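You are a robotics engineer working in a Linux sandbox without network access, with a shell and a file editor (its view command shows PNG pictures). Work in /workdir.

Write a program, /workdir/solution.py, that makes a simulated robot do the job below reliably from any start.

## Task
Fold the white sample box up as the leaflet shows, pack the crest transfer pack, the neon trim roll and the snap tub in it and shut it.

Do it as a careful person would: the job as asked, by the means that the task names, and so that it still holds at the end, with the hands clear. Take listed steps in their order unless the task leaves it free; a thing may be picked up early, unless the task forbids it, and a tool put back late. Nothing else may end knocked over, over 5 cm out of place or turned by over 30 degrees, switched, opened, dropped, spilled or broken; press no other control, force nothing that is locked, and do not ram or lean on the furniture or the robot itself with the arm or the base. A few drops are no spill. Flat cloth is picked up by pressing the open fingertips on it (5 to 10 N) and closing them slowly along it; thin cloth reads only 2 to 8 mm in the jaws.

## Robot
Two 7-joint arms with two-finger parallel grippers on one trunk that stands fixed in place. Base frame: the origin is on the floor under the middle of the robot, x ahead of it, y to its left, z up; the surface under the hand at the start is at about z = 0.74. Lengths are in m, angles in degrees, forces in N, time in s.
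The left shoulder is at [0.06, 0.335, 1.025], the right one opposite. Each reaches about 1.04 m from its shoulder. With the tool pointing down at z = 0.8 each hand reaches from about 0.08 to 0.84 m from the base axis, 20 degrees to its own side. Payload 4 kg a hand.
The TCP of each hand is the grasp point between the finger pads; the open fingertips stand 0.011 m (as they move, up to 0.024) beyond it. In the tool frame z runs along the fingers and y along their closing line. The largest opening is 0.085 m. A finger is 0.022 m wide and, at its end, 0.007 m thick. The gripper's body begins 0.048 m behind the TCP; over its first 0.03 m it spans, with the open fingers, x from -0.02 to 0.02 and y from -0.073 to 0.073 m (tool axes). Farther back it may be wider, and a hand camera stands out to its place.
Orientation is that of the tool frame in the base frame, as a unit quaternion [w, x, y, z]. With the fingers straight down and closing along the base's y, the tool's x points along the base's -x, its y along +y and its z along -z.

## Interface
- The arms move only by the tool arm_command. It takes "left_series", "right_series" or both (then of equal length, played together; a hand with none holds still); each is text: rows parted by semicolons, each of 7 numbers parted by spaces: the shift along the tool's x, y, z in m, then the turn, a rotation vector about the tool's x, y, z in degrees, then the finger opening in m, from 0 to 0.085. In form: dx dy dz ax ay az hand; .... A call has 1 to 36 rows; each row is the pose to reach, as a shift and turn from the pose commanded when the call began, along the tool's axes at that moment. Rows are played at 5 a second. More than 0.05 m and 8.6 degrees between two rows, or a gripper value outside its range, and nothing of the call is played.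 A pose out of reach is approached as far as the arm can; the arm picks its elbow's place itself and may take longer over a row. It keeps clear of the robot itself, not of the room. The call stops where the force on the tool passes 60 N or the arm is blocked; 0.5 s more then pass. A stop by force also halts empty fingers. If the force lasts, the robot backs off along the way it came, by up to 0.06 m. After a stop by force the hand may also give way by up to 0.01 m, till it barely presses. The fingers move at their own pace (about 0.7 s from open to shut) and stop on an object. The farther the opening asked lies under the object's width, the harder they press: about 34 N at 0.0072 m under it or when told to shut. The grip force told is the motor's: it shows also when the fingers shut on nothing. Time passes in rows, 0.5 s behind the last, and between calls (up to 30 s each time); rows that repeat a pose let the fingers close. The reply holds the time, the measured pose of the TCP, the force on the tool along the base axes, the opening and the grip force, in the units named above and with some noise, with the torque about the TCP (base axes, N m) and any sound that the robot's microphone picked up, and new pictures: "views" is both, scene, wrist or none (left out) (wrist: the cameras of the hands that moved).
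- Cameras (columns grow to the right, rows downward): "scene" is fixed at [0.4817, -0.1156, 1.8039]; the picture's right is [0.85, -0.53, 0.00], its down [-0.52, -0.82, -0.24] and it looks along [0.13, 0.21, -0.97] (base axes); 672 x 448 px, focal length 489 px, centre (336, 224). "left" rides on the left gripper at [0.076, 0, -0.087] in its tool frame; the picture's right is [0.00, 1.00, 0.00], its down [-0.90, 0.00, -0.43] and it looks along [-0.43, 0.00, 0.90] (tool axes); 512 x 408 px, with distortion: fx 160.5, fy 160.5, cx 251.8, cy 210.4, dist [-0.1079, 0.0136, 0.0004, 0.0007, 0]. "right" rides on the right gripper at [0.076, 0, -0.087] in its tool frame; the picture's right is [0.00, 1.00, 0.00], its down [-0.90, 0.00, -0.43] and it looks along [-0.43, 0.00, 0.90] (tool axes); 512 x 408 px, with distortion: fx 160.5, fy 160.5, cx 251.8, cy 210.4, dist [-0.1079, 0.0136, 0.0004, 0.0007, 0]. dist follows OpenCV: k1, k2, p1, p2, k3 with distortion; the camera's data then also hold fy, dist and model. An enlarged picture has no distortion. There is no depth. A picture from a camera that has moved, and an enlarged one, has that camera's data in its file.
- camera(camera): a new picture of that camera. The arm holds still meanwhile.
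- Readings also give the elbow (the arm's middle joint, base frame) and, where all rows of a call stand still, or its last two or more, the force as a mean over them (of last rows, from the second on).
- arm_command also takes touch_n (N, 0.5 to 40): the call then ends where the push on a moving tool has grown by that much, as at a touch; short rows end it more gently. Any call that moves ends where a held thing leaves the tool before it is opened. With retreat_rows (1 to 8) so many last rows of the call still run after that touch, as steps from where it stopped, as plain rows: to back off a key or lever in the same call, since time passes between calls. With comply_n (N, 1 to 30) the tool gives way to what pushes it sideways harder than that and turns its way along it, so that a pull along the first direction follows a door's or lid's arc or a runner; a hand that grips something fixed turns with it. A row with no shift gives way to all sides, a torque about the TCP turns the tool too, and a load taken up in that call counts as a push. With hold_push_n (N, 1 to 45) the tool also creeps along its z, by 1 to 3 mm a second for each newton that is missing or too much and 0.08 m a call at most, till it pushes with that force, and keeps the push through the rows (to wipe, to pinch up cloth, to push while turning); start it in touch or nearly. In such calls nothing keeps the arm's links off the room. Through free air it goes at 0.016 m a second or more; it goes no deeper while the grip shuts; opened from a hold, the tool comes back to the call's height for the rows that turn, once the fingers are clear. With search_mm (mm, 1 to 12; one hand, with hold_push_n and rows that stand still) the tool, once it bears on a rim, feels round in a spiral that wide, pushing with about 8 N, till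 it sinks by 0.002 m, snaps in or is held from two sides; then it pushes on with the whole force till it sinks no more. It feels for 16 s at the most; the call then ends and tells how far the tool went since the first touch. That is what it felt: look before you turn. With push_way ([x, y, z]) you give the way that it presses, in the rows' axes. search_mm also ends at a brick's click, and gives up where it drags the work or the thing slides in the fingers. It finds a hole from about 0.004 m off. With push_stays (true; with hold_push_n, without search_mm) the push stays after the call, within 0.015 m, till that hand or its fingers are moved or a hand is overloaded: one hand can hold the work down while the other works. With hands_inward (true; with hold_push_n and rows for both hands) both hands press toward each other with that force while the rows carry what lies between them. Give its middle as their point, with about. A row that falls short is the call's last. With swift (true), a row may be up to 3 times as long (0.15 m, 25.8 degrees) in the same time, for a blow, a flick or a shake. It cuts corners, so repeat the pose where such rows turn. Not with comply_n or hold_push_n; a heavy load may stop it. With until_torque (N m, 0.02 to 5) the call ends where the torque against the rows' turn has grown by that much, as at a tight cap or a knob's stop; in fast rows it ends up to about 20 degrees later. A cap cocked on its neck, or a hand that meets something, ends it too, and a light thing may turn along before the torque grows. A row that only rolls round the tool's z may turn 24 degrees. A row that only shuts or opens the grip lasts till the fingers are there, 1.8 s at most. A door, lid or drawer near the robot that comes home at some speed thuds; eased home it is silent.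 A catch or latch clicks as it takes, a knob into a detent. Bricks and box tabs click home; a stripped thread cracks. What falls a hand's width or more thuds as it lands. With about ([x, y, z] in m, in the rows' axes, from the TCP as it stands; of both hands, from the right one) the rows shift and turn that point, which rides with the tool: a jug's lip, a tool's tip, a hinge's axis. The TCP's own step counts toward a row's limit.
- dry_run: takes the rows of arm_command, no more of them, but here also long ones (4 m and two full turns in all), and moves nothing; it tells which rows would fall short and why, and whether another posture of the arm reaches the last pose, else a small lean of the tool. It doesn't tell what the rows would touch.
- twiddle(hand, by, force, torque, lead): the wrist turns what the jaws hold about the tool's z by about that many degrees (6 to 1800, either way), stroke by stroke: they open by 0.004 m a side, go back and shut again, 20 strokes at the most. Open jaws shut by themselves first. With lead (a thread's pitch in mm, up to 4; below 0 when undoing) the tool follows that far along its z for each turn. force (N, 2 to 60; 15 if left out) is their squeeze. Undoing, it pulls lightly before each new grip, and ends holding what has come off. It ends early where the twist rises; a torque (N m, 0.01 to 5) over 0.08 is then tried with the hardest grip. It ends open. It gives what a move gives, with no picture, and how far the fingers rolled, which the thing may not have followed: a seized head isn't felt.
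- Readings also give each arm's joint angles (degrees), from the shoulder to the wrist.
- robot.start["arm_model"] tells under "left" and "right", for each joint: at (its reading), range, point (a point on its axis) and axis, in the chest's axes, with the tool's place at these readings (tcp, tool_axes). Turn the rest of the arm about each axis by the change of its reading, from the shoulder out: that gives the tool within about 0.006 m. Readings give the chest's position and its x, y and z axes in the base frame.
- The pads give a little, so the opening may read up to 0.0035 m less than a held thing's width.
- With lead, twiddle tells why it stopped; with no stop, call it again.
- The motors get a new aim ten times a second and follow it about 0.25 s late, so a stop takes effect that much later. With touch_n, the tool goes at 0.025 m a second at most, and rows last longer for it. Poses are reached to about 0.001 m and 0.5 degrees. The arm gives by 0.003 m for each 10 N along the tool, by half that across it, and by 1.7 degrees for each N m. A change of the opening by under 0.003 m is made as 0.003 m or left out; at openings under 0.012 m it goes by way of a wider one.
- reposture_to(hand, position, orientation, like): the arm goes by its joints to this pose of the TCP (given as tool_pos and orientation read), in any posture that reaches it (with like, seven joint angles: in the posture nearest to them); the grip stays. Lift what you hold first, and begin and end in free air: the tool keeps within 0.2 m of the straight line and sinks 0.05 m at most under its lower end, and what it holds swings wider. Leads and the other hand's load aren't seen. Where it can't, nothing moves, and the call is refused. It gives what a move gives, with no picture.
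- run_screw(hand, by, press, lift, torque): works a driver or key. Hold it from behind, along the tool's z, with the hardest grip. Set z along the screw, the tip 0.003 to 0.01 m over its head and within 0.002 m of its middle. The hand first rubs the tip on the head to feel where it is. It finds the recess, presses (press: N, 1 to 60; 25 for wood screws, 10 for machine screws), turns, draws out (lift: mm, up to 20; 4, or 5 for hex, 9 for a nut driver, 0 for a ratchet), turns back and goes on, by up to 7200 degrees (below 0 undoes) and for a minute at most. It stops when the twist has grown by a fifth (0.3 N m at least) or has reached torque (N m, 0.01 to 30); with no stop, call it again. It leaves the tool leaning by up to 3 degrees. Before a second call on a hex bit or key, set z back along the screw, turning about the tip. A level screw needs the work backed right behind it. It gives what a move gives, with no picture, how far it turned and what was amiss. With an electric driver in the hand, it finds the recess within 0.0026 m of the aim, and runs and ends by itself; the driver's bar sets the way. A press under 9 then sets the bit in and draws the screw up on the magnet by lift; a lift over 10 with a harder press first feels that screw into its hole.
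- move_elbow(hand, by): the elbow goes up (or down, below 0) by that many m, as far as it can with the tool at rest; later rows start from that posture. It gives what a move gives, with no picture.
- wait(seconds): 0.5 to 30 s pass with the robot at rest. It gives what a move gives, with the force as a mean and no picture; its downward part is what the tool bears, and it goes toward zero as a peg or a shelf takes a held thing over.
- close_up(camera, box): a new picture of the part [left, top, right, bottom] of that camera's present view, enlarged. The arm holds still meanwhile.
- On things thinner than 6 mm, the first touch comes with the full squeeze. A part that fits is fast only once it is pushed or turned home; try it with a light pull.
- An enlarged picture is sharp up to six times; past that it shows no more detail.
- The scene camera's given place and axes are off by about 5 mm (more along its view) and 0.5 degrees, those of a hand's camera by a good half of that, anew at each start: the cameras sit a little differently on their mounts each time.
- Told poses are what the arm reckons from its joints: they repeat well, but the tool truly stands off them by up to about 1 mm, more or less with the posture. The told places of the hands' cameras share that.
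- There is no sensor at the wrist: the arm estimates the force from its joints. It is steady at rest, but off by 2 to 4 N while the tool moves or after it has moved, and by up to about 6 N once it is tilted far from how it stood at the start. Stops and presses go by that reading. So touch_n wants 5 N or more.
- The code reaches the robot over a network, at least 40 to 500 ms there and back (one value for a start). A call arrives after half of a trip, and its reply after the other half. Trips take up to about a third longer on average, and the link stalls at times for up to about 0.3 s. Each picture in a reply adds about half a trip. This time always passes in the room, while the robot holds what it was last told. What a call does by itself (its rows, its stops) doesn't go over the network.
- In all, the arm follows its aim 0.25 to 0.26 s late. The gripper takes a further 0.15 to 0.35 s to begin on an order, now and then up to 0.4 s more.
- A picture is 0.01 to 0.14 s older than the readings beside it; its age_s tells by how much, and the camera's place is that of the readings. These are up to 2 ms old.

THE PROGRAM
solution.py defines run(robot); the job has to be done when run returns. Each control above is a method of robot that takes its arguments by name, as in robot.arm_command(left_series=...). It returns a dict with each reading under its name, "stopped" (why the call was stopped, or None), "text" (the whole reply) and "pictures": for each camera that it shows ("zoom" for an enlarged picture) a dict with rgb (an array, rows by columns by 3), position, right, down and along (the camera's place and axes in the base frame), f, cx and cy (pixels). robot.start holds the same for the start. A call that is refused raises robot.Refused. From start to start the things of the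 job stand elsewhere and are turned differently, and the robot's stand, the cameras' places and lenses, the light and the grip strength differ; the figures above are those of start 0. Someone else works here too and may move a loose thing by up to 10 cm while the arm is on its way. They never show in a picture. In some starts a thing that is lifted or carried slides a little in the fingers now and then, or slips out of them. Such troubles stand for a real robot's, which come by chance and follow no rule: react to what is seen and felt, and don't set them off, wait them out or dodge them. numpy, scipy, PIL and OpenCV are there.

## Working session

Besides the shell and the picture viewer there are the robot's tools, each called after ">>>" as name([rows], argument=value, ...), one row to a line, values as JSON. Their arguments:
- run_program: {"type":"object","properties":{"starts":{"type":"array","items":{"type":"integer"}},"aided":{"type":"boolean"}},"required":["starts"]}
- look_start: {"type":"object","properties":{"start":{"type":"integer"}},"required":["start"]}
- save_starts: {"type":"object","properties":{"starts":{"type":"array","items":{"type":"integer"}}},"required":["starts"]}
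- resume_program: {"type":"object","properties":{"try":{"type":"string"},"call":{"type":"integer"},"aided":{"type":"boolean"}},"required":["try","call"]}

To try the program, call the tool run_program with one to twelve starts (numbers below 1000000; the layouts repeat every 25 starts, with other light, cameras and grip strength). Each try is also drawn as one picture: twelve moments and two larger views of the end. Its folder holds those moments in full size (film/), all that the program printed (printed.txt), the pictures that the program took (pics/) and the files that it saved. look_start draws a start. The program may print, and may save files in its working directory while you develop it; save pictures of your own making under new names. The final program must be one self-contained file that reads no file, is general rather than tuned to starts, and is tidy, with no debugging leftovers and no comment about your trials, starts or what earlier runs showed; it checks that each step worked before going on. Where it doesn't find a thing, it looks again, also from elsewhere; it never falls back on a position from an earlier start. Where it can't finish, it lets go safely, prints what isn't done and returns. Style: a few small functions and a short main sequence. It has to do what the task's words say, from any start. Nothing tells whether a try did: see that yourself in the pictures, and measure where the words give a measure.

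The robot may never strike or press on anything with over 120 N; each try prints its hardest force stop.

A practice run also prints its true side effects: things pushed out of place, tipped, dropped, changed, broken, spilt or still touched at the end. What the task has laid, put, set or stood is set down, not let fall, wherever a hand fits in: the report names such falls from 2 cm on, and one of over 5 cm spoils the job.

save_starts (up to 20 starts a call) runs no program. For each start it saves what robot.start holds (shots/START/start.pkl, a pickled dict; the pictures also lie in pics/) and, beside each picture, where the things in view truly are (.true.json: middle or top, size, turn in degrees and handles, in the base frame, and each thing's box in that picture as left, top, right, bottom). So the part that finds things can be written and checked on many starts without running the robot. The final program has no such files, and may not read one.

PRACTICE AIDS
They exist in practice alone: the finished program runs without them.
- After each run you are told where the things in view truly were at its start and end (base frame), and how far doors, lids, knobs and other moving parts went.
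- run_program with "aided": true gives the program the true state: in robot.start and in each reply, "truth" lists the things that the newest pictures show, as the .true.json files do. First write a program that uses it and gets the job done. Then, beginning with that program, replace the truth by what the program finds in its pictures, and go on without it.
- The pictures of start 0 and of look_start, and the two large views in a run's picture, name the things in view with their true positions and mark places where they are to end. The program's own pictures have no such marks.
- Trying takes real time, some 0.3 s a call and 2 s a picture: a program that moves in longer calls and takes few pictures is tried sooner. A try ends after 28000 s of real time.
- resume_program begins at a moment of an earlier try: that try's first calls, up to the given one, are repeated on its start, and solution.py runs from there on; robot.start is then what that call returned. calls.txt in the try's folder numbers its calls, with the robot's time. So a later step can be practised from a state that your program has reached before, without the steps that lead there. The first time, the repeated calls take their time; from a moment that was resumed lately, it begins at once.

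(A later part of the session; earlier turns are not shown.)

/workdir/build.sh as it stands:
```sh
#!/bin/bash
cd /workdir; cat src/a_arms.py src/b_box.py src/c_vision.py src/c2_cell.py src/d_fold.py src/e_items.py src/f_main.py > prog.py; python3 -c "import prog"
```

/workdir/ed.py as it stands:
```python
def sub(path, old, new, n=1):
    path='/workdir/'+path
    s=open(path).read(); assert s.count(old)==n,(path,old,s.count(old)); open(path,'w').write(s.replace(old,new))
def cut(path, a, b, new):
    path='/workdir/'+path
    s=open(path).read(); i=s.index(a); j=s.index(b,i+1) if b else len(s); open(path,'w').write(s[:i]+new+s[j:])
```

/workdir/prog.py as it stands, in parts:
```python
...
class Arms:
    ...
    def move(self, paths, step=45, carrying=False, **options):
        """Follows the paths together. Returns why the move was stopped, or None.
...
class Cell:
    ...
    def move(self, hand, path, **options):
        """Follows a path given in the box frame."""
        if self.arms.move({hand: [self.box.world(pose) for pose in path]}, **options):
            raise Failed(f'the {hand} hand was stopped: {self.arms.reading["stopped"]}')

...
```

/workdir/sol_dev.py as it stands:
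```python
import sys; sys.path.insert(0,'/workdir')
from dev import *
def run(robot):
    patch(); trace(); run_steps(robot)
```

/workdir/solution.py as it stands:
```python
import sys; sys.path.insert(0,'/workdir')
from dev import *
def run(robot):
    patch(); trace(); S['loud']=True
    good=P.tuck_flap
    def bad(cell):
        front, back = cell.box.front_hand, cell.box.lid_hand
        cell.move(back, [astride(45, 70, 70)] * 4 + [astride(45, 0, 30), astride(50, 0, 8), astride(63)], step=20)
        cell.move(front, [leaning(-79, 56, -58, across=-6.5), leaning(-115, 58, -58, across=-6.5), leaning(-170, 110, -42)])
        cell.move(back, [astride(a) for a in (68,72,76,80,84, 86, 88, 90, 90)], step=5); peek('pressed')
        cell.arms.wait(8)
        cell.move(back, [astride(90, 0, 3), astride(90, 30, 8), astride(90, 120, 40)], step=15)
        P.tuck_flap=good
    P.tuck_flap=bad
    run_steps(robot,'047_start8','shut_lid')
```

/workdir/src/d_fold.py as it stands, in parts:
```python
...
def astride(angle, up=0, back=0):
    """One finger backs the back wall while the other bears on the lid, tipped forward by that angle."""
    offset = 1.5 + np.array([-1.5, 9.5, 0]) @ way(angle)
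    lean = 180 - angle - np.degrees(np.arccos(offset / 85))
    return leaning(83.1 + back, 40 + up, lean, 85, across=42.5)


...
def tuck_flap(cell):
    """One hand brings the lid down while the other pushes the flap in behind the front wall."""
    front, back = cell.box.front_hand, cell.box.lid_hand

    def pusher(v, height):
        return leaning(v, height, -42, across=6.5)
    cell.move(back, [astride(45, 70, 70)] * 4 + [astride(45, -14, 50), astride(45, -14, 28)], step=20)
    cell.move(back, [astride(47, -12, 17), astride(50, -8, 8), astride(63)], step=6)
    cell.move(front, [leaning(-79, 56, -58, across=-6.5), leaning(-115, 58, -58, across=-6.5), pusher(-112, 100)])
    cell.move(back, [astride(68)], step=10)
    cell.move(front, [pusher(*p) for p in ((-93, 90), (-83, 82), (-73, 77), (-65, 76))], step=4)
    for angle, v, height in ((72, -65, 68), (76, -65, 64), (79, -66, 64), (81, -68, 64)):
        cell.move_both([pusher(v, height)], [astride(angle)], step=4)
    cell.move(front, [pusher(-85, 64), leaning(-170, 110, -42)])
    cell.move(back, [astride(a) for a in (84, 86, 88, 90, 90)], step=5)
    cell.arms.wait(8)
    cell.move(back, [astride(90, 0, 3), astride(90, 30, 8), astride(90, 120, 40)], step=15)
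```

>>> resume_program(try="runs/047_start8", call=289, aided=true)

```text
start 8: the program ran to its end; ended at 768 s after 81 calls; force stops 0; side effects: none; picture: runs/068_start8/film.png
truly, at the start (base frame, m): white sample box middle [0.666, 0.034, 0.741], turned 8.0 degrees; crest transfer pack middle [0.814, 0.363, 0.751], turned -126.0 degrees; white sample box inside top [0.666, 0.036, 0.743], turned 8.0 degrees; neon trim roll middle [0.779, -0.227, 0.752], turned 66.0 degrees; snap tub middle [0.548, -0.215, 0.755], turned 140.0 degrees; white sample box left front ear middle [0.571, -0.087, 0.741], turned to -0.0 degrees (shut 90.0, open 0.0); white sample box inner wall middle [0.688, -0.124, 0.741], turned to 0.0 degrees (shut 90.0, open 0.0); white sample box wall top middle [0.684, -0.098, 0.741], turned to -0.0 degrees (shut 90.0, open 0.0); white sample box left lid wing middle [0.538, 0.228, 0.741], turned to 0.0 degrees (shut 90.0, open 0.0); white sample box front wall middle [0.68, -0.071, 0.741], turned to -0.0 degrees (shut 90.0, open 0.0); white sample box left side middle [0.556, 0.019, 0.741], turned to 0.0 degrees (shut 90.0, open 0.0); white sample box left back ear middle [0.542, 0.123, 0.741], turned to 0.0 degrees (shut 90.0, open 0.0); white sample box lid middle [0.638, 0.239, 0.741], turned to 0.0 degrees (shut 90.0, open 0.0); white sample box lid flap middle [0.625, 0.334, 0.741], turned to 0.0 degrees (shut 90.0, open 0.0); white sample box back wall middle [0.652, 0.139, 0.741], turned to -0.0 degrees (shut 90.0, open 0.0); white sample box right front ear middle [0.79, -0.057, 0.741], turned to -0.0 degrees (shut 90.0, open 0.0)
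truly, at the end (base frame, m): white sample box middle [0.554, -0.084, 0.741], turned -2.0 degrees; white sample box wall top middle [0.551, -0.162, 0.79], turned to 89.7 degrees (shut 90.0, open 0.0); white sample box front wall middle [0.551, -0.166, 0.766], turned to 89.4 degrees (shut 90.0, open 0.0); white sample box lid flap middle [0.551, -0.154, 0.772], turned to 87.4 degrees (shut 90.0, open 0.0); white sample box inner wall middle [0.551, -0.159, 0.766], turned to 89.5 degrees (shut 90.0, open 0.0); white sample box lid middle [0.554, -0.077, 0.79], turned to 92.0 degrees (shut 90.0, open 0.0); white sample box right lid wing middle [0.637, -0.083, 0.772], turned to 87.7 degrees (shut 90.0, open 0.0); white sample box right side middle [0.641, -0.087, 0.766], turned to 89.2 degrees (shut 90.0, open 0.0); white sample box left lid wing middle [0.471, -0.077, 0.772], turned to 87.7 degrees (shut 90.0, open 0.0); white sample box left side middle [0.467, -0.081, 0.766], turned to 89.5 degrees (shut 90.0, open 0.0); white sample box back wall middle [0.557, -0.001, 0.766], turned to 87.3 degrees (shut 90.0, open 0.0); white sample box right back ear middle [0.616, -0.008, 0.766], turned to 89.4 degrees (shut 90.0, open 0.0)
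truly, parts that move: white sample box left front ear turns from 90 (shut) to 0 (open) degrees: -0 at the start, -0 to 89.6 on the way, 89.6 at the end; white sample box inner wall turns from 90 (shut) to 0 (open) degrees: 0 at the start, 0 to 89.5 on the way, 89.5 at the end; white sample box wall top turns from 90 (shut) to 0 (open) degrees: -0 at the start, -0 to 89.9 on the way, 89.7 at the end; white sample box left lid wing turns from 90 (shut) to 0 (open) degrees: 0 at the start, 0 to 92.4 on the way, 87.7 at the end; white sample box front wall turns from 90 (shut) to 0 (open) degrees: -0 at the start, -0 to 90.6 on the way, 89.4 at the end; white sample box left side turns from 90 (shut) to 0 (open) degrees: 0 at the start, 0 to 89.5 on the way, 89.5 at the end; white sample box left back ear turns from 90 (shut) to 0 (open) degrees: 0 at the start, 0 to 105.6 on the way, 89.4 at the end; white sample box lid turns from 90 (shut) to 0 (open) degrees: 0 at the start, 0 to 92 on the way, 92 at the end
== shut_lid t=596.7
   seen t=599 r n=110 553.6,-54.5,-0.1 err 0.6,-0.5,-0.1 *bw 37/37
      pressed wt=90 iw=89 bw=90 lid=86 flap=35 fs=89 fbe=90 fwg=92 ns=89 nbe=90 nwg=92 (array([553., -57., 741.]), 0.0) l e[ 1.2 -1.2  2.9] F[-0.1 -0.2  5.6] w85.0 r e[-0.1  0.2 -1.1] F[ 0.1  2.8 -2. ] w0.0
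   outline -11.0 fw=89 wt=90 iw=89 bw=61 lid=58 flap=40 fbe=88 fwg=92 nfe=90 nbe=88 nwg=92
   outline nan fw=89 wt=90 iw=89 bw=52 lid=52 flap=40 fbe=88 fwg=92 ns=89 nbe=88 nwg=92
   seen t=656 r n=70 554.1,-58.1,-0.2 err 1.1,-1.1,-0.2 f 63/40
   TRUE MOVE crest transfer pack [516. -58. 754.] -> [513. -80. 754.] tilt 0
   TRUE MOVE neon trim roll [588. -82. 755.] -> [ 586. -105.  755.] tilt 0
   TRUE MOVE snap tub [591. -22. 758.] -> [589. -45. 758.] tilt 0
   outline -7.5 fw=89 wt=90 iw=90 bw=56 lid=57 flap=31 fbe=88 fwg=88 ns=89 nbe=89 nwg=89
   outline nan fw=89 wt=90 iw=90 bw=52 lid=53 flap=31 fs=89 fbe=88 fwg=88 nbe=89 nwg=89
   seen t=712 r n=84 551.4,-81.4,-1.0 err 0.4,-0.4,0.0 f 64/31
   outline -87.5 fw=89 wt=90 iw=90 bw=87 lid=92 flap=87 fs=89 fwg=88 ns=90 nwg=88
   outline -88.0 fw=89 wt=90 iw=90 bw=87 lid=92 flap=87 fs=89 fwg=88 ns=90 nwg=88
== withdraw t=762.1
DONE t=768
```

```bash
cd /workdir && python3 - <<'EOF'
from ed import *
sub('src/d_fold.py','''    cell.move(back, [astride(45, 70, 70)] * 4 + [astride(45, -14, 50), astride(45, -14, 28)], step=20)
    cell.move(back, [astride(47, -12, 17), astride(50, -8, 8), astride(63)], step=6)
''','''    cell.move(back, [astride(45, 70, 70)] * 4 + [astride(35, -12, 50), astride(35, -12, 28)], step=20)
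    cell.move(back, [astride(35, -9, 15), astride(38, -5, 5), astride(45, -3, 1), astride(63)], step=6)
''')
EOF
./build.sh; sed -i "s/    P.tuck_flap=bad/    P.tuck_flap=bad; after('tuck_flap')/" solution.py
```

```text
(no output)
```

>>> resume_program(try="runs/047_start8", call=289, aided=true)

```text
start 8: the program ran to its end; ended at 713 s after 61 calls; force stops 0; side effects: none; picture: runs/069_start8/film.png
truly, at the start (base frame, m): white sample box middle [0.666, 0.034, 0.741], turned 8.0 degrees; crest transfer pack middle [0.814, 0.363, 0.751], turned -126.0 degrees; white sample box inside top [0.666, 0.036, 0.743], turned 8.0 degrees; neon trim roll middle [0.779, -0.227, 0.752], turned 66.0 degrees; snap tub middle [0.548, -0.215, 0.755], turned 140.0 degrees; white sample box left front ear middle [0.571, -0.087, 0.741], turned to -0.0 degrees (shut 90.0, open 0.0); white sample box inner wall middle [0.688, -0.124, 0.741], turned to 0.0 degrees (shut 90.0, open 0.0); white sample box wall top middle [0.684, -0.098, 0.741], turned to -0.0 degrees (shut 90.0, open 0.0); white sample box left lid wing middle [0.538, 0.228, 0.741], turned to 0.0 degrees (shut 90.0, open 0.0); white sample box front wall middle [0.68, -0.071, 0.741], turned to -0.0 degrees (shut 90.0, open 0.0); white sample box left side middle [0.556, 0.019, 0.741], turned to 0.0 degrees (shut 90.0, open 0.0); white sample box left back ear middle [0.542, 0.123, 0.741], turned to 0.0 degrees (shut 90.0, open 0.0); white sample box lid middle [0.638, 0.239, 0.741], turned to 0.0 degrees (shut 90.0, open 0.0); white sample box lid flap middle [0.625, 0.334, 0.741], turned to 0.0 degrees (shut 90.0, open 0.0); white sample box back wall middle [0.652, 0.139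, 0.741], turned to -0.0 degrees (shut 90.0, open 0.0); white sample box right front ear middle [0.79, -0.057, 0.741], turned to -0.0 degrees (shut 90.0, open 0.0)
truly, at the end (base frame, m): white sample box middle [0.551, -0.06, 0.741], turned 0.0 degrees; white sample box wall top middle [0.551, -0.139, 0.79], turned to 89.9 degrees (shut 90.0, open 0.0); white sample box front wall middle [0.551, -0.142, 0.766], turned to 89.4 degrees (shut 90.0, open 0.0); white sample box lid flap middle [0.551, -0.13, 0.772], turned to 87.5 degrees (shut 90.0, open 0.0); white sample box inner wall middle [0.551, -0.135, 0.766], turned to 89.3 degrees (shut 90.0, open 0.0); white sample box lid middle [0.551, -0.053, 0.79], turned to 91.9 degrees (shut 90.0, open 0.0); white sample box right lid wing middle [0.633, -0.057, 0.772], turned to 90.9 degrees (shut 90.0, open 0.0); white sample box left lid wing middle [0.47, -0.056, 0.772], turned to 91.5 degrees (shut 90.0, open 0.0); white sample box right side middle [0.638, -0.061, 0.766], turned to 89.2 degrees (shut 90.0, open 0.0); white sample box left side middle [0.464, -0.06, 0.766], turned to 89.2 degrees (shut 90.0, open 0.0); white sample box back wall middle [0.552, 0.023, 0.766], turned to 87.3 degrees (shut 90.0, open 0.0); white sample box right back ear middle [0.611, 0.018, 0.766], turned to 89.4 degrees (shut 90.0, open 0.0)
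truly, parts that move: white sample box left front ear turns from 90 (shut) to 0 (open) degrees: -0 at the start, -0 to 89.6 on the way, 89.6 at the end; white sample box inner wall turns from 90 (shut) to 0 (open) degrees: 0 at the start, 0 to 89.3 on the way, 89.3 at the end; white sample box wall top turns from 90 (shut) to 0 (open) degrees: -0 at the start, -0 to 89.9 on the way, 89.9 at the end; white sample box left lid wing turns from 90 (shut) to 0 (open) degrees: 0 at the start, 0 to 92.4 on the way, 91.5 at the end; white sample box front wall turns from 90 (shut) to 0 (open) degrees: -0 at the start, -0 to 89.4 on the way, 89.4 at the end; white sample box left side turns from 90 (shut) to 0 (open) degrees: 0 at the start, 0 to 89.2 on the way, 89.2 at the end; white sample box left back ear turns from 90 (shut) to 0 (open) degrees: 0 at the start, 0 to 90.1 on the way, 89.4 at the end; white sample box lid turns from 90 (shut) to 0 (open) degrees: 0 at the start, 0 to 91.9 on the way, 91.9 at the end
== shut_lid t=596.7
   seen t=599 r n=109 553.5,-54.5,-0.2 err 0.5,-0.5,-0.2 *bw 36/37
      pressed wt=90 iw=89 bw=90 lid=86 flap=36 fs=89 fbe=90 fwg=92 ns=89 nbe=90 nwg=92 (array([553., -56., 741.]), 0.0) l e[ 0.5 -0.5  3.3] F[-0.6  1.1  4.5] w85.0 r e[-0.3  0.1 -0.6] F[-0.3  3.1 -1.3] w0.0
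   outline -10.0 fw=89 wt=90 iw=89 bw=61 lid=58 flap=40 fbe=88 fwg=92 nfe=90 nbe=88 nwg=92
   outline nan fw=89 wt=90 iw=89 bw=52 lid=52 flap=40 fbe=88 fwg=92 ns=89 nbe=88 nwg=92
   seen t=656 r n=77 553.3,-56.4,-0.3 err 0.3,-0.4,-0.3 f 63/40
      [98.9 70.3] fw=89 wt=90 iw=89 bw=66 lid=57 fs=89 fbe=88 fwg=92 ns=89 nbe=88 nwg=92 (array([553., -56., 741.]), 0.0) l e[ 0.1 -0.2 -0.5] F[1.4 0.4 0.4] w85.0
      [53.8 72.9] fw=89 wt=90 iw=89 bw=88 lid=65 flap=40 fs=89 fbe=89 fwg=91 nbe=89 nwg=92 (array([553., -56., 741.]), 0.0) l e[0.1 0.4 0.3] F[-0.6  2.2  1.5] w85.0
      [-133.2  113.8] fw=89 wt=90 iw=89 bw=87 lid=66 flap=40 fs=89 fbe=89 fwg=91 nbe=89 nwg=92 (array([552., -57., 741.]), 0.0) r e[ 0.3 -0.8 -0.5] F[-1.1  3.2 -2.4] w0.0
      [51.2 70.4] fw=89 wt=90 iw=89 bw=85 lid=73 flap=40 fs=89 fbe=89 fwg=91 nbe=89 nwg=92 (array([552., -59., 741.]), 0.0) l e[-0.1  0.9 -0.4] F[-0.4 -0.5  0.2] w85.0
      [-86.2  89.8] fw=89 wt=90 iw=89 bw=84 lid=71 flap=93 fs=89 fbe=89 fwg=91 nbe=89 nwg=92 (array([552., -58., 741.]), 0.0) r e[-0.2 -2.2 -1.5] F[ 0.5 -1.2 -5.6] w0.0
      [-186.4  128.2] wt=90 iw=89 bw=86 lid=82 flap=92 fs=89 fbe=89 fwg=91 ns=89 nbe=89 nwg=92 (array([552., -58., 741.]), 0.0) r e[-0.4 -0.  -0.5] F[-0.8  4.1 -1.6] w0.0
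      [42.4 56.8] wt=90 iw=89 bw=87 lid=92 flap=88 fs=89 fbe=89 fwg=91 ns=89 nbe=89 nwg=92 (array([551., -60., 741.]), 0.0) l e[0.1 0.2 0.3] F[ 0.5 -0.4  2.6] w85.0
      [ 82.4 176.8] fw=89 wt=90 iw=89 bw=87 lid=92 flap=88 fs=89 fbe=89 fwg=91 nbe=89 nwg=92 (array([551., -60., 741.]), 0.0) l e[-0.   0.6  0.2] F[-1.2 -0.4 -0.5] w85.0
   outline -88.5 fw=89 wt=90 iw=89 bw=87 lid=92 flap=88 fs=89 fwg=91 ns=89 nwg=92
   outline -88.5 fw=89 wt=90 iw=89 bw=87 lid=92 flap=88 fs=89 ns=89 nwg=92
== withdraw t=707.5
DONE t=713
```

```bash
cd /workdir && cp sol_dev.py solution.py
```

```text
(no output)
```

>>> run_program(starts=[0,5,6,7,9,11,12,19], aided=true)

```text
start 0: the program ran to its end; ended at 763 s after 291 calls; force stops 0; side effects: none; picture: runs/070_start0/film.png
truly, at the start (base frame, m): white sample box middle [0.612, -0.028, 0.741], turned -17.0 degrees; crest transfer pack middle [0.583, 0.423, 0.751], turned 141.0 degrees; white sample box inside top [0.613, -0.026, 0.743], turned -17.0 degrees; neon trim roll middle [0.572, -0.278, 0.752], turned 64.0 degrees; snap tub middle [0.714, -0.339, 0.755], turned -26.0 degrees; white sample box left back ear middle [0.537, 0.105, 0.741], turned to 0.0 degrees (shut 90.0, open 0.0); white sample box left lid wing middle [0.576, 0.202, 0.741], turned to 0.0 degrees (shut 90.0, open 0.0); white sample box back wall middle [0.643, 0.074, 0.741], turned to -0.0 degrees (shut 90.0, open 0.0); white sample box lid middle [0.671, 0.17, 0.741], turned to 0.0 degrees (shut 90.0, open 0.0); white sample box left side middle [0.506, 0.004, 0.741], turned to 0.0 degrees (shut 90.0, open 0.0); white sample box inner wall middle [0.566, -0.181, 0.741], turned to 0.0 degrees (shut 90.0, open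 0.0); white sample box wall top middle [0.574, -0.155, 0.741], turned to -0.0 degrees (shut 90.0, open 0.0); white sample box front wall middle [0.582, -0.129, 0.741], turned to -0.0 degrees (shut 90.0, open 0.0); white sample box left front ear middle [0.475, -0.099, 0.741], turned to -0.0 degrees (shut 90.0, open 0.0); white sample box lid flap middle [0.699, 0.262, 0.741], turned to 0.0 degrees (shut 90.0, open 0.0); white sample box right lid wing middle [0.769, 0.144, 0.741], turned to 0.0 degrees (shut 90.0, open 0.0)
truly, at the end (base frame, m): white sample box middle [0.551, -0.055, 0.741], turned -1.0 degrees; white sample box wall top middle [0.55, -0.133, 0.789], turned to 93.1 degrees (shut 90.0, open 0.0); white sample box front wall middle [0.549, -0.136, 0.766], turned to 89.4 degrees (shut 90.0, open 0.0); white sample box lid flap middle [0.55, -0.125, 0.776], turned to 88.7 degrees (shut 90.0, open 0.0); white sample box inner wall middle [0.55, -0.129, 0.765], turned to 86.1 degrees (shut 90.0, open 0.0); white sample box lid middle [0.551, -0.047, 0.793], turned to 90.4 degrees (shut 90.0, open 0.0); white sample box right lid wing middle [0.633, -0.053, 0.774], turned to 89.8 degrees (shut 90.0, open 0.0); white sample box right side middle [0.638, -0.056, 0.766], turned to 89.6 degrees (shut 90.0, open 0.0); white sample box left side middle [0.464, -0.053, 0.766], turned to 89.6 degrees (shut 90.0, open 0.0); white sample box back wall middle [0.552, 0.028, 0.766], turned to 87.2 degrees (shut 90.0, open 0.0); white sample box right back ear middle [0.612, 0.023, 0.766], turned to 89.4 degrees (shut 90.0, open 0.0)
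truly, parts that move: white sample box left back ear turns from 90 (shut) to 0 (open) degrees: 0 at the start, -30.8 to 151.5 on the way, 89.4 at the end; white sample box left lid wing turns from 90 (shut) to 0 (open) degrees: 0 at the start, -0.1 to 160.2 on the way, 94.7 at the end; white sample box back wall turns from 90 (shut) to 0 (open) degrees: -0 at the start, -0.1 to 90.5 on the way, 87.2 at the end; white sample box lid turns from 90 (shut) to 0 (open) degrees: 0 at the start, -0.1 to 90.4 on the way, 90.4 at the end; white sample box left side turns from 90 (shut) to 0 (open) degrees: 0 at the start, -0.1 to 147.4 on the way, 89.6 at the end; white sample box inner wall turns from 90 (shut) to 0 (open) degrees: 0 at the start, 0 to 107.7 on the way, 86.1 at the end; white sample box wall top turns from 90 (shut) to 0 (open) degrees: -0 at the start, -0 to 97.2 on the way, 93.1 at the end; white sample box front wall turns from 90 (shut) to 0 (open) degrees: -0 at the start, -0 to 90.6 on the way, 89.4 at the end
DONE t=763

start 5: the program ran to its end; ended at 645 s after 281 calls; force stops 0; side effects: none; picture: runs/070_start5/film.png
truly, at the start (base frame, m): white sample box middle [0.605, -0.087, 0.741], turned -14.0 degrees; crest transfer pack middle [0.805, 0.371, 0.751], turned 87.0 degrees; white sample box inside top [0.606, -0.085, 0.743], turned -14.0 degrees; neon trim roll middle [0.701, -0.373, 0.752], turned -72.0 degrees; snap tub middle [0.568, -0.292, 0.755], turned 94.0 degrees; white sample box inner wall middle [0.567, -0.242, 0.741], turned to 0.0 degrees (shut 90.0, open 0.0); white sample box left front ear middle [0.472, -0.165, 0.741], turned to -0.0 degrees (shut 90.0, open 0.0); white sample box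 wall top middle [0.573, -0.216, 0.741], turned to -0.0 degrees (shut 90.0, open 0.0); white sample box front wall middle [0.58, -0.19, 0.741], turned to -0.0 degrees (shut 90.0, open 0.0); white sample box left lid wing middle [0.558, 0.14, 0.741], turned to 0.0 degrees (shut 90.0, open 0.0); white sample box left back ear middle [0.523, 0.042, 0.741], turned to 0.0 degrees (shut 90.0, open 0.0); white sample box left side middle [0.498, -0.061, 0.741], turned to 0.0 degrees (shut 90.0, open 0.0); white sample box right front ear middle [0.687, -0.218, 0.741], turned to -0.0 degrees (shut 90.0, open 0.0); white sample box lid middle [0.655, 0.113, 0.741], turned to 0.0 degrees (shut 90.0, open 0.0); white sample box back wall middle [0.631, 0.016, 0.741], turned to -0.0 degrees (shut 90.0, open 0.0); white sample box lid flap middle [0.678, 0.206, 0.741], turned to 0.0 degrees (shut 90.0, open 0.0)
truly, at the end (base frame, m): white sample box middle [0.567, -0.026, 0.741], turned -1.0 degrees; white sample box inside top [0.567, -0.025, 0.743], turned -1.0 degrees; white sample box wall top middle [0.566, -0.105, 0.789], turned to 90.7 degrees (shut 90.0, open 0.0); white sample box front wall middle [0.566, -0.108, 0.766], turned to 89.4 degrees (shut 90.0, open 0.0); white sample box inner wall middle [0.566, -0.101, 0.766], turned to 88.5 degrees (shut 90.0, open 0.0); white sample box lid flap middle [0.566, -0.097, 0.771], turned to 87.3 degrees (shut 90.0, open 0.0); white sample box lid middle [0.567, -0.019, 0.79], turned to 92.2 degrees (shut 90.0, open 0.0); white sample box right lid wing middle [0.649, -0.023, 0.772], turned to 90.1 degrees (shut 90.0, open 0.0); white sample box left lid wing middle [0.485, -0.022, 0.772], turned to 91.1 degrees (shut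 90.0, open 0.0); white sample box right side middle [0.653, -0.027, 0.766], turned to 89.3 degrees (shut 90.0, open 0.0); white sample box left side middle [0.48, -0.026, 0.766], turned to 89.3 degrees (shut 90.0, open 0.0); white sample box back wall middle [0.567, 0.056, 0.766], turned to 87.3 degrees (shut 90.0, open 0.0); white sample box right back ear middle [0.627, 0.051, 0.766], turned to 89.4 degrees (shut 90.0, open 0.0)
truly, parts that move: white sample box inner wall turns from 90 (shut) to 0 (open) degrees: 0 at the start, 0 to 108.3 on the way, 88.5 at the end; white sample box left front ear turns from 90 (shut) to 0 (open) degrees: -0 at the start, -32.5 to 153.7 on the way, 89.6 at the end; white sample box wall top turns from 90 (shut) to 0 (open) degrees: -0 at the start, -0 to 97.6 on the way, 90.7 at the end; white sample box front wall turns from 90 (shut) to 0 (open) degrees: -0 at the start, -0 to 90.6 on the way, 89.4 at the end; white sample box left lid wing turns from 90 (shut) to 0 (open) degrees: 0 at the start, 0 to 154.8 on the way, 91.1 at the end; white sample box left back ear turns from 90 (shut) to 0 (open) degrees: 0 at the start, -32.5 to 150.6 on the way, 89.4 at the end; white sample box left side turns from 90 (shut) to 0 (open) degrees: 0 at the start, -0.1 to 147.8 on the way, 89.3 at the end; white sample box right front ear turns from 90 (shut) to 0 (open) degrees: -0 at the start, -19.2 to 153.7 on the way, 89.6 at the end
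DONE t=645

start 6: the program ran to its end; ended at 680 s after 290 calls; force stops 0; side effects: none; picture: runs/070_start6/film.png
truly, at the start (base frame, m): white sample box middle [0.635, -0.086, 0.741], turned -1.0 degrees; crest transfer pack middle [0.581, 0.333, 0.751], turned 176.0 degrees; white sample box inside top [0.635, -0.084, 0.743], turned -1.0 degrees; neon trim roll middle [0.771, -0.38, 0.752], turned 104.0 degrees; snap tub middle [0.538, -0.507, 0.755], turned 47.0 degrees; white sample box left back ear middle [0.527, 0.022, 0.741], turned to 0.0 degrees (shut 90.0, open 0.0); white sample box left lid wing middle [0.54, 0.126, 0.741], turned to 0.0 degrees (shut 90.0, open 0.0); white sample box left side middle [0.524, -0.083, 0.741], turned to 0.0 degrees (shut 90.0, open 0.0); white sample box back wall middle [0.638, 0.02, 0.741], turned to -0.0 degrees (shut 90.0, open 0.0); white sample box lid middle [0.64, 0.12, 0.741], turned to 0.0 degrees (shut 90.0, open 0.0); white sample box inner wall middle [0.631, -0.246, 0.741], turned to 0.0 degrees (shut 90.0, open 0.0); white sample box left front ear middle [0.522, -0.191, 0.741], turned to -0.0 degrees (shut 90.0, open 0.0); white sample box lid flap middle [0.643, 0.216, 0.741], turned to 0.0 degrees (shut 90.0, open 0.0); white sample box wall top middle [0.631, -0.219, 0.741], turned to -0.0 degrees (shut 90.0, open 0.0); white sample box front wall middle [0.632, -0.192, 0.741], turned to -0.0 degrees (shut 90.0, open 0.0); white sample box right lid wing middle [0.741, 0.121, 0.741], turned to 0.0 degrees (shut 90.0, open 0.0)
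truly, at the end (base frame, m): white sample box middle [0.552, -0.055, 0.741], turned -1.0 degrees; white sample box wall top middle [0.551, -0.134, 0.789], turned to 91.0 degrees (shut 90.0, open 0.0); white sample box front wall middle [0.551, -0.137, 0.766], turned to 89.4 degrees (shut 90.0, open 0.0); white sample box lid flap middle [0.551, -0.125, 0.772], turned to 87.6 degrees (shut 90.0, open 0.0); white sample box lid middle [0.552, -0.048, 0.791], turned to 91.9 degrees (shut 90.0, open 0.0); white sample box right lid wing middle [0.634, -0.052, 0.772], turned to 90.5 degrees (shut 90.0, open 0.0); white sample box right side middle [0.639, -0.056, 0.766], turned to 89.4 degrees (shut 90.0, open 0.0); white sample box left side middle [0.465, -0.054, 0.766], turned to 89.4 degrees (shut 90.0, open 0.0); white sample box back wall middle [0.553, 0.028, 0.766], turned to 87.3 degrees (shut 90.0, open 0.0); white sample box right back ear middle [0.613, 0.023, 0.766], turned to 89.4 degrees (shut 90.0, open 0.0)
truly, parts that move: white sample box left back ear turns from 90 (shut) to 0 (open) degrees: 0 at the start, -32.1 to 150.5 on the way, 89.4 at the end; white sample box left lid wing turns from 90 (shut) to 0 (open) degrees: 0 at the start, 0 to 155.2 on the way, 91.3 at the end; white sample box left side turns from 90 (shut) to 0 (open) degrees: 0 at the start, -0.1 to 147.7 on the way, 89.4 at the end; white sample box back wall turns from 90 (shut) to 0 (open) degrees: -0 at the start, -0.1 to 90.5 on the way, 87.3 at the end; white sample box lid turns from 90 (shut) to 0 (open) degrees: 0 at the start, -0.1 to 91.9 on the way, 91.9 at the end; white sample box inner wall turns from 90 (shut) to 0 (open) degrees: 0 at the start, 0 to 108.9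 on the way, 88.2 at the end; white sample box left front ear turns from 90 (shut) to 0 (open) degrees: -0 at the start, -32.2 to 153.2 on the way, 89.6 at the end; white sample box lid flap turns from 90 (shut) to 0 (open) degrees: 0 at the start, 0 to 102.3 on the way, 87.6 at the end
DONE t=680

start 7: the program ran to its end; ended at 735 s after 282 calls; force stops 0; side effects: none; picture: runs/070_start7/film.png
truly, at the start (base frame, m): white sample box middle [0.663, -0.025, 0.741], turned 3.0 degrees; crest transfer pack middle [0.701, 0.414, 0.751], turned 136.0 degrees; white sample box inside top [0.663, -0.024, 0.743], turned 3.0 degrees; neon trim roll middle [0.551, -0.286, 0.752], turned 45.0 degrees; snap tub middle [0.726, -0.388, 0.755], turned -143.0 degrees; white sample box left lid wing middle [0.551, 0.178, 0.741], turned to 0.0 degrees (shut 90.0, open 0.0); white sample box left back ear middle [0.547, 0.074, 0.741], turned to 0.0 degrees (shut 90.0, open 0.0); white sample box lid middle [0.652, 0.181, 0.741], turned to 0.0 degrees (shut 90.0, open 0.0); white sample box back wall middle [0.657, 0.08, 0.741], turned to -0.0 degrees (shut 90.0, open 0.0); white sample box lid flap middle [0.647, 0.276, 0.741], turned to 0.0 degrees (shut 90.0, open 0.0); white sample box left side middle [0.552, -0.031, 0.741], turned to 0.0 degrees (shut 90.0, open 0.0); white sample box left front ear middle [0.558, -0.139, 0.741], turned to -0.0 degrees (shut 90.0, open 0.0); white sample box inner wall middle [0.671, -0.185, 0.741], turned to 0.0 degrees (shut 90.0, open 0.0); white sample box wall top middle [0.67, -0.158, 0.741], turned to -0.0 degrees (shut 90.0, open 0.0); white sample box right lid wing middle [0.752, 0.189, 0.741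], turned to 0.0 degrees (shut 90.0, open 0.0); white sample box front wall middle [0.669, -0.131, 0.741], turned to -0.0 degrees (shut 90.0, open 0.0)
truly, at the end (base frame, m): white sample box middle [0.55, -0.054, 0.741], turned -1.0 degrees; white sample box wall top middle [0.548, -0.133, 0.789], turned to 92.0 degrees (shut 90.0, open 0.0); white sample box front wall middle [0.548, -0.136, 0.766], turned to 89.4 degrees (shut 90.0, open 0.0); white sample box lid flap middle [0.549, -0.125, 0.772], turned to 87.6 degrees (shut 90.0, open 0.0); white sample box lid middle [0.55, -0.047, 0.791], turned to 91.8 degrees (shut 90.0, open 0.0); white sample box right lid wing middle [0.631, -0.052, 0.772], turned to 92.1 degrees (shut 90.0, open 0.0); white sample box left lid wing middle [0.469, -0.049, 0.772], turned to 93.0 degrees (shut 90.0, open 0.0); white sample box right side middle [0.636, -0.056, 0.766], turned to 89.5 degrees (shut 90.0, open 0.0); white sample box left side middle [0.463, -0.053, 0.766], turned to 89.5 degrees (shut 90.0, open 0.0); white sample box back wall middle [0.551, 0.028, 0.766], turned to 87.3 degrees (shut 90.0, open 0.0); white sample box right back ear middle [0.611, 0.023, 0.766], turned to 89.4 degrees (shut 90.0, open 0.0); leaflet middle [0.932, 0.122, 0.873], turned -94.0 degrees
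truly, parts that move: white sample box left lid wing turns from 90 (shut) to 0 (open) degrees: 0 at the start, 0 to 157.5 on the way, 93 at the end; white sample box left back ear turns from 90 (shut) to 0 (open) degrees: 0 at the start, -27.9 to 150.3 on the way, 89.4 at the end; white sample box lid turns from 90 (shut) to 0 (open) degrees: 0 at the start, -0.1 to 91.8 on the way, 91.8 at the end; white sample box back wall turns from 90 (shut) to 0 (open) degrees: -0 at the start, -0.1 to 90.5 on the way, 87.3 at the end; white sample box lid flap turns from 90 (shut) to 0 (open) degrees: 0 at the start, 0 to 104.3 on the way, 87.6 at the end; white sample box left side turns from 90 (shut) to 0 (open) degrees: 0 at the start, -0.2 to 146.6 on the way, 89.5 at the end; white sample box left front ear turns from 90 (shut) to 0 (open) degrees: -0 at the start, -27.9 to 155.7 on the way, 89.6 at the end; white sample box inner wall turns from 90 (shut) to 0 (open) degrees: 0 at the start, 0 to 108.8 on the way, 87.2 at the end
DONE t=735

start 9: the program ran to its end; ended at 701 s after 308 calls; force stops 0; side effects: none; picture: runs/070_start9/film.png
truly, at the start (base frame, m): white sample box middle [0.649, 0.011, 0.741], turned 20.0 degrees; crest transfer pack middle [0.638, 0.383, 0.751], turned 71.0 degrees; white sample box inside top [0.648, 0.013, 0.743], turned 20.0 degrees; neon trim roll middle [0.581, -0.228, 0.752], turned 89.0 degrees; snap tub middle [0.71, -0.21, 0.755], turned 3.0 degrees; white sample box left front ear middle [0.583, -0.128, 0.741], turned to -0.0 degrees (shut 90.0, open 0.0); white sample box lid flap middle [0.543, 0.294, 0.741], turned to 0.0 degrees (shut 90.0, open 0.0); white sample box left lid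 wing middle [0.482, 0.172, 0.741], turned to 0.0 degrees (shut 90.0, open 0.0); white sample box lid middle [0.577, 0.204, 0.741], turned to 0.0 degrees (shut 90.0, open 0.0); white sample box left side middle [0.545, -0.028, 0.741], turned to 0.0 degrees (shut 90.0, open 0.0); white sample box left back ear middle [0.509, 0.071, 0.741], turned to 0.0 degrees (shut 90.0, open 0.0); white sample box inner wall middle [0.705, -0.139, 0.741], turned to 0.0 degrees (shut 90.0, open 0.0); white sample box wall top middle [0.696, -0.114, 0.741], turned to -0.0 degrees (shut 90.0, open 0.0); white sample box right lid wing middle [0.67, 0.242, 0.741], turned to 0.0 degrees (shut 90.0, open 0.0); white sample box front wall middle [0.686, -0.088, 0.741], turned to -0.0 degrees (shut 90.0, open 0.0); white sample box back wall middle [0.612, 0.11, 0.741], turned to -0.0 degrees (shut 90.0, open 0.0)
truly, at the end (base frame, m): white sample box middle [0.559, -0.059, 0.741], turned 1.0 degrees; white sample box inside top [0.559, -0.058, 0.743], turned 1.0 degrees; white sample box wall top middle [0.56, -0.138, 0.79], turned to 89.9 degrees (shut 90.0, open 0.0); white sample box front wall middle [0.56, -0.141, 0.766], turned to 89.4 degrees (shut 90.0, open 0.0); white sample box lid flap middle [0.56, -0.13, 0.774], turned to 88.0 degrees (shut 90.0, open 0.0); white sample box inner wall middle [0.56, -0.134, 0.766], turned to 89.3 degrees (shut 90.0, open 0.0); white sample box lid middle [0.559, -0.052, 0.791], turned to 91.4 degrees (shut 90.0, open 0.0); white sample box right lid wing middle [0.641, -0.054, 0.773], turned to 90.9 degrees (shut 90.0, open 0.0); white sample box left lid wing middle [0.477, -0.057, 0.773], turned to 91.4 degrees (shut 90.0, open 0.0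); white sample box right side middle [0.646, -0.058, 0.766], turned to 89.2 degrees (shut 90.0, open 0.0); white sample box left side middle [0.472, -0.061, 0.766], turned to 89.2 degrees (shut 90.0, open 0.0); white sample box back wall middle [0.557, 0.023, 0.766], turned to 87.2 degrees (shut 90.0, open 0.0); white sample box right back ear middle [0.617, 0.02, 0.766], turned to 89.4 degrees (shut 90.0, open 0.0)
truly, parts that move: white sample box left front ear turns from 90 (shut) to 0 (open) degrees: -0 at the start, -30.7 to 155.8 on the way, 89.6 at the end; white sample box lid flap turns from 90 (shut) to 0 (open) degrees: 0 at the start, 0 to 103.7 on the way, 88 at the end; white sample box left lid wing turns from 90 (shut) to 0 (open) degrees: 0 at the start, 0 to 155.1 on the way, 91.4 at the end; white sample box lid turns from 90 (shut) to 0 (open) degrees: 0 at the start, 0 to 91.4 on the way, 91.4 at the end; white sample box left side turns from 90 (shut) to 0 (open) degrees: 0 at the start, 0 to 147.4 on the way, 89.2 at the end; white sample box left back ear turns from 90 (shut) to 0 (open) degrees: 0 at the start, -30.7 to 152.3 on the way, 89.4 at the end; white sample box inner wall turns from 90 (shut) to 0 (open) degrees: 0 at the start, 0 to 108.9 on the way, 89.3 at the end; white sample box wall top turns from 90 (shut) to 0 (open) degrees: -0 at the start, -0 to 97.1 on the way, 89.9 at the end
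DONE t=701

start 11: the program ran to its end; ended at 659 s after 287 calls; force stops 0; side effects: none; picture: runs/070_start11/film.png
truly, at the start (base frame, m): white sample box middle [0.589, -0.119, 0.741], turned 2.0 degrees; crest transfer pack middle [0.791, 0.294, 0.751], turned 89.0 degrees; white sample box inside top [0.589, -0.117, 0.743], turned 2.0 degrees; neon trim roll middle [0.747, -0.404, 0.752], turned -88.0 degrees; snap tub middle [0.637, -0.332, 0.755], turned -104.0 degrees; white sample box left lid wing middle [0.482, 0.087, 0.741], turned to 0.0 degrees (shut 90.0, open 0.0); white sample box inner wall middle [0.594, -0.279, 0.741], turned to 0.0 degrees (shut 90.0, open 0.0); white sample box left front ear middle [0.482, -0.23, 0.741], turned to -0.0 degrees (shut 90.0, open 0.0); white sample box left back ear middle [0.475, -0.017, 0.741], turned to 0.0 degrees (shut 90.0, open 0.0); white sample box wall top middle [0.593, -0.252, 0.741], turned to -0.0 degrees (shut 90.0, open 0.0); white sample box lid middle [0.583, 0.087, 0.741], turned to 0.0 degrees (shut 90.0, open 0.0); white sample box lid flap middle [0.58, 0.183, 0.741], turned to 0.0 degrees (shut 90.0, open 0.0); white sample box front wall middle [0.592, -0.225, 0.741], turned to -0.0 degrees (shut 90.0, open 0.0); white sample box back wall middle [0.586, -0.013, 0.741], turned to -0.0 degrees (shut 90.0, open 0.0); white sample box right lid wing middle [0.683, 0.093, 0.741], turned to 0.0 degrees (shut 90.0, open 0.0); white sample box left side middle [0.478, -0.122, 0.741], turned to 0.0 degrees (shut 90.0, open 0.0)
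truly, at the end (base frame, m): white sample box middle [0.553, -0.057, 0.741], turned 2.0 degrees; white sample box wall top middle [0.555, -0.136, 0.789], turned to 90.8 degrees (shut 90.0, open 0.0); white sample box front wall middle [0.556, -0.139, 0.766], turned to 89.4 degrees (shut 90.0, open 0.0); white sample box lid flap middle [0.555, -0.128, 0.772], turned to 87.5 degrees (shut 90.0, open 0.0); white sample box lid middle [0.553, -0.05, 0.79], turned to 92.0 degrees (shut 90.0, open 0.0); white sample box left lid wing middle [0.472, -0.056, 0.772], turned to 92.9 degrees (shut 90.0, open 0.0); white sample box right lid wing middle [0.635, -0.051, 0.772], turned to 91.5 degrees (shut 90.0, open 0.0); white sample box right side middle [0.64, -0.055, 0.766], turned to 89.3 degrees (shut 90.0, open 0.0); white sample box left side middle [0.467, -0.06, 0.766], turned to 89.3 degrees (shut 90.0, open 0.0); white sample box back wall middle [0.551, 0.025, 0.766], turned to 87.3 degrees (shut 90.0, open 0.0); white sample box right back ear middle [0.611, 0.023, 0.766], turned to 89.4 degrees (shut 90.0, open 0.0)
truly, parts that move: white sample box left lid wing turns from 90 (shut) to 0 (open) degrees: 0 at the start, -0.2 to 157.6 on the way, 92.9 at the end; white sample box inner wall turns from 90 (shut) to 0 (open) degrees: 0 at the start, 0 to 109.2 on the way, 88.4 at the end; white sample box left front ear turns from 90 (shut) to 0 (open) degrees: -0 at the start, -30.8 to 156.1 on the way, 89.6 at the end; white sample box left back ear turns from 90 (shut) to 0 (open) degrees: 0 at the start, -30.7 to 150.4 on the way, 89.4 at the end; white sample box wall top turns from 90 (shut) to 0 (open) degrees: -0 at the start, -0 to 98 on the way, 90.8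 at the end; white sample box lid turns from 90 (shut) to 0 (open) degrees: 0 at the start, 0 to 92 on the way, 92 at the end; white sample box lid flap turns from 90 (shut) to 0 (open) degrees: 0 at the start, 0 to 101.5 on the way, 87.5 at the end; white sample box front wall turns from 90 (shut) to 0 (open) degrees: -0 at the start, -0 to 90.6 on the way, 89.4 at the end
DONE t=659

start 12: the program ran to its end; ended at 689 s after 310 calls; force stops 0; side effects: none; picture: runs/070_start12/film.png
truly, at the start (base frame, m): white sample box middle [0.636, -0.099, 0.741], turned 27.0 degrees; crest transfer pack middle [0.848, 0.213, 0.751], turned -66.0 degrees; white sample box inside top [0.635, -0.098, 0.743], turned 27.0 degrees; neon trim roll middle [0.772, -0.321, 0.752], turned 28.0 degrees; snap tub middle [0.617, -0.335, 0.755], turned 152.0 degrees; white sample box left front ear middle [0.587, -0.245, 0.741], turned to -0.0 degrees (shut 90.0, open 0.0); white sample box left side middle [0.538, -0.15, 0.741], turned to 0.0 degrees (shut 90.0, open 0.0); white sample box left lid wing middle [0.451, 0.041, 0.741], turned to 0.0 degrees (shut 90.0, open 0.0); white sample box lid middle [0.541, 0.084, 0.741], turned to -0.0 degrees (shut 90.0, open 0.0); white sample box lid flap middle [0.497, 0.169, 0.741], turned to 0.0 degrees (shut 90.0, open 0.0); white sample box left back ear middle [0.49, -0.056, 0.741], turned to 0.0 degrees (shut 90.0, open 0.0); white sample box front wall middle [0.685, -0.193, 0.741], turned to -0.0 degrees (shut 90.0, open 0.0); white sample box back wall middle [0.588, -0.005, 0.741], turned to -0.0 degrees (shut 90.0, open 0.0); white sample box wall top middle [0.697, -0.218, 0.741], turned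 to -0.0 degrees (shut 90.0, open 0.0); white sample box inner wall middle [0.71, -0.241, 0.741], turned to 0.0 degrees (shut 90.0, open 0.0); white sample box right lid wing middle [0.629, 0.133, 0.741], turned to 0.0 degrees (shut 90.0, open 0.0)
truly, at the end (base frame, m): white sample box inside top [0.558, -0.055, 0.743], turned 1.0 degrees; white sample box wall top middle [0.559, -0.135, 0.789], turned to 92.0 degrees (shut 90.0, open 0.0); white sample box front wall middle [0.559, -0.139, 0.766], turned to 89.4 degrees (shut 90.0, open 0.0); white sample box lid flap middle [0.559, -0.127, 0.772], turned to 87.4 degrees (shut 90.0, open 0.0); white sample box inner wall middle [0.559, -0.132, 0.766], turned to 87.1 degrees (shut 90.0, open 0.0); white sample box lid middle [0.558, -0.05, 0.79], turned to 92.0 degrees (shut 90.0, open 0.0); white sample box right lid wing middle [0.64, -0.052, 0.772], turned to 90.2 degrees (shut 90.0, open 0.0); white sample box left side middle [0.471, -0.058, 0.766], turned to 89.5 degrees (shut 90.0, open 0.0); white sample box right side middle [0.645, -0.055, 0.766], turned to 89.5 degrees (shut 90.0, open 0.0); white sample box back wall middle [0.557, 0.026, 0.766], turned to 87.3 degrees (shut 90.0, open 0.0); white sample box right back ear middle [0.616, 0.023, 0.766], turned to 89.4 degrees (shut 90.0, open 0.0)
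truly, parts that move: white sample box left front ear turns from 90 (shut) to 0 (open) degrees: -0 at the start, -28.3 to 156.7 on the way, 89.6 at the end; white sample box left side turns from 90 (shut) to 0 (open) degrees: 0 at the start, -0.2 to 146.8 on the way, 89.5 at the end; white sample box left lid wing turns from 90 (shut) to 0 (open) degrees: 0 at the start, 0 to 158 on the way, 93.2 at the end; white sample box lid turns from 90 (shut) to 0 (open) degrees: -0 at the start, -0 to 92 on the way, 92 at the end; white sample box lid flap turns from 90 (shut) to 0 (open) degrees: 0 at the start, 0 to 102.9 on the way, 87.4 at the end; white sample box left back ear turns from 90 (shut) to 0 (open) degrees: 0 at the start, -28.2 to 151.4 on the way, 89.4 at the end; white sample box front wall turns from 90 (shut) to 0 (open) degrees: -0 at the start, -0 to 90.6 on the way, 89.4 at the end; white sample box back wall turns from 90 (shut) to 0 (open) degrees: -0 at the start, -0 to 90.5 on the way, 87.3 at the end
DONE t=689

start 19: the program ran to its end; ended at 630 s after 292 calls; force stops 0; side effects: none; picture: runs/070_start19/film.png
truly, at the start (base frame, m): white sample box middle [0.659, 0.009, 0.741], turned 152.0 degrees; crest transfer pack middle [0.546, 0.398, 0.751], turned 75.0 degrees; white sample box inside top [0.658, 0.008, 0.743], turned 152.0 degrees; neon trim roll middle [0.514, -0.371, 0.752], turned 144.0 degrees; snap tub middle [0.637, -0.307, 0.755], turned -153.0 degrees; white sample box right front ear middle [0.612, 0.156, 0.741], turned to -0.0 degrees (shut 90.0, open 0.0); white sample box right side middle [0.561, 0.061, 0.741], turned to 0.0 degrees (shut 90.0, open 0.0); white sample box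 lid flap middle [0.517, -0.258, 0.741], turned to 0.0 degrees (shut 90.0, open 0.0); white sample box front wall middle [0.709, 0.102, 0.741], turned to -0.0 degrees (shut 90.0, open 0.0); white sample box lid middle [0.562, -0.173, 0.741], turned to 0.0 degrees (shut 90.0, open 0.0); white sample box wall top middle [0.721, 0.127, 0.741], turned to -0.0 degrees (shut 90.0, open 0.0); white sample box right back ear middle [0.512, -0.032, 0.741], turned to 0.0 degrees (shut 90.0, open 0.0); white sample box inner wall middle [0.734, 0.15, 0.741], turned to 0.0 degrees (shut 90.0, open 0.0); white sample box left lid wing middle [0.649, -0.223, 0.741], turned to 0.0 degrees (shut 90.0, open 0.0); white sample box right lid wing middle [0.472, -0.129, 0.741], turned to 0.0 degrees (shut 90.0, open 0.0); white sample box back wall middle [0.609, -0.084, 0.741], turned to -0.0 degrees (shut 90.0, open 0.0)
truly, at the end (base frame, m): white sample box inside top [0.558, 0.054, 0.743], turned 179.0 degrees; white sample box wall top middle [0.56, 0.135, 0.79], turned to 89.7 degrees (shut 90.0, open 0.0); white sample box front wall middle [0.56, 0.138, 0.766], turned to 89.4 degrees (shut 90.0, open 0.0); white sample box lid flap middle [0.559, 0.126, 0.774], turned to 88.0 degrees (shut 90.0, open 0.0); white sample box inner wall middle [0.56, 0.131, 0.766], turned to 89.4 degrees (shut 90.0, open 0.0); white sample box lid middle [0.558, 0.049, 0.791], turned to 91.3 degrees (shut 90.0, open 0.0); white sample box left lid wing middle [0.64, 0.051, 0.773], turned to 91.5 degrees (shut 90.0, open 0.0); white sample box right lid wing middle [0.477, 0.054, 0.773], turned to 92.3 degrees (shut 90.0, open 0.0); white sample box left side middle [0.645, 0.055, 0.766],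 turned to 89.2 degrees (shut 90.0, open 0.0); white sample box right side middle [0.471, 0.058, 0.766], turned to 89.2 degrees (shut 90.0, open 0.0); white sample box back wall middle [0.557, -0.027, 0.766], turned to 87.3 degrees (shut 90.0, open 0.0)
truly, parts that move: white sample box right front ear turns from 90 (shut) to 0 (open) degrees: -0 at the start, -29.1 to 158.8 on the way, 89.6 at the end; white sample box right side turns from 90 (shut) to 0 (open) degrees: 0 at the start, -0.1 to 147 on the way, 89.2 at the end; white sample box lid flap turns from 90 (shut) to 0 (open) degrees: 0 at the start, 0 to 103.3 on the way, 88 at the end; white sample box front wall turns from 90 (shut) to 0 (open) degrees: -0 at the start, -0 to 90.7 on the way, 89.4 at the end; white sample box lid turns from 90 (shut) to 0 (open) degrees: 0 at the start, -0.1 to 91.3 on the way, 91.3 at the end; white sample box wall top turns from 90 (shut) to 0 (open) degrees: -0 at the start, -0 to 97.2 on the way, 89.7 at the end; white sample box right back ear turns from 90 (shut) to 0 (open) degrees: 0 at the start, -29 to 152.2 on the way, 89.4 at the end; white sample box inner wall turns from 90 (shut) to 0 (open) degrees: 0 at the start, 0 to 109.3 on the way, 89.4 at the end
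DONE t=630
```

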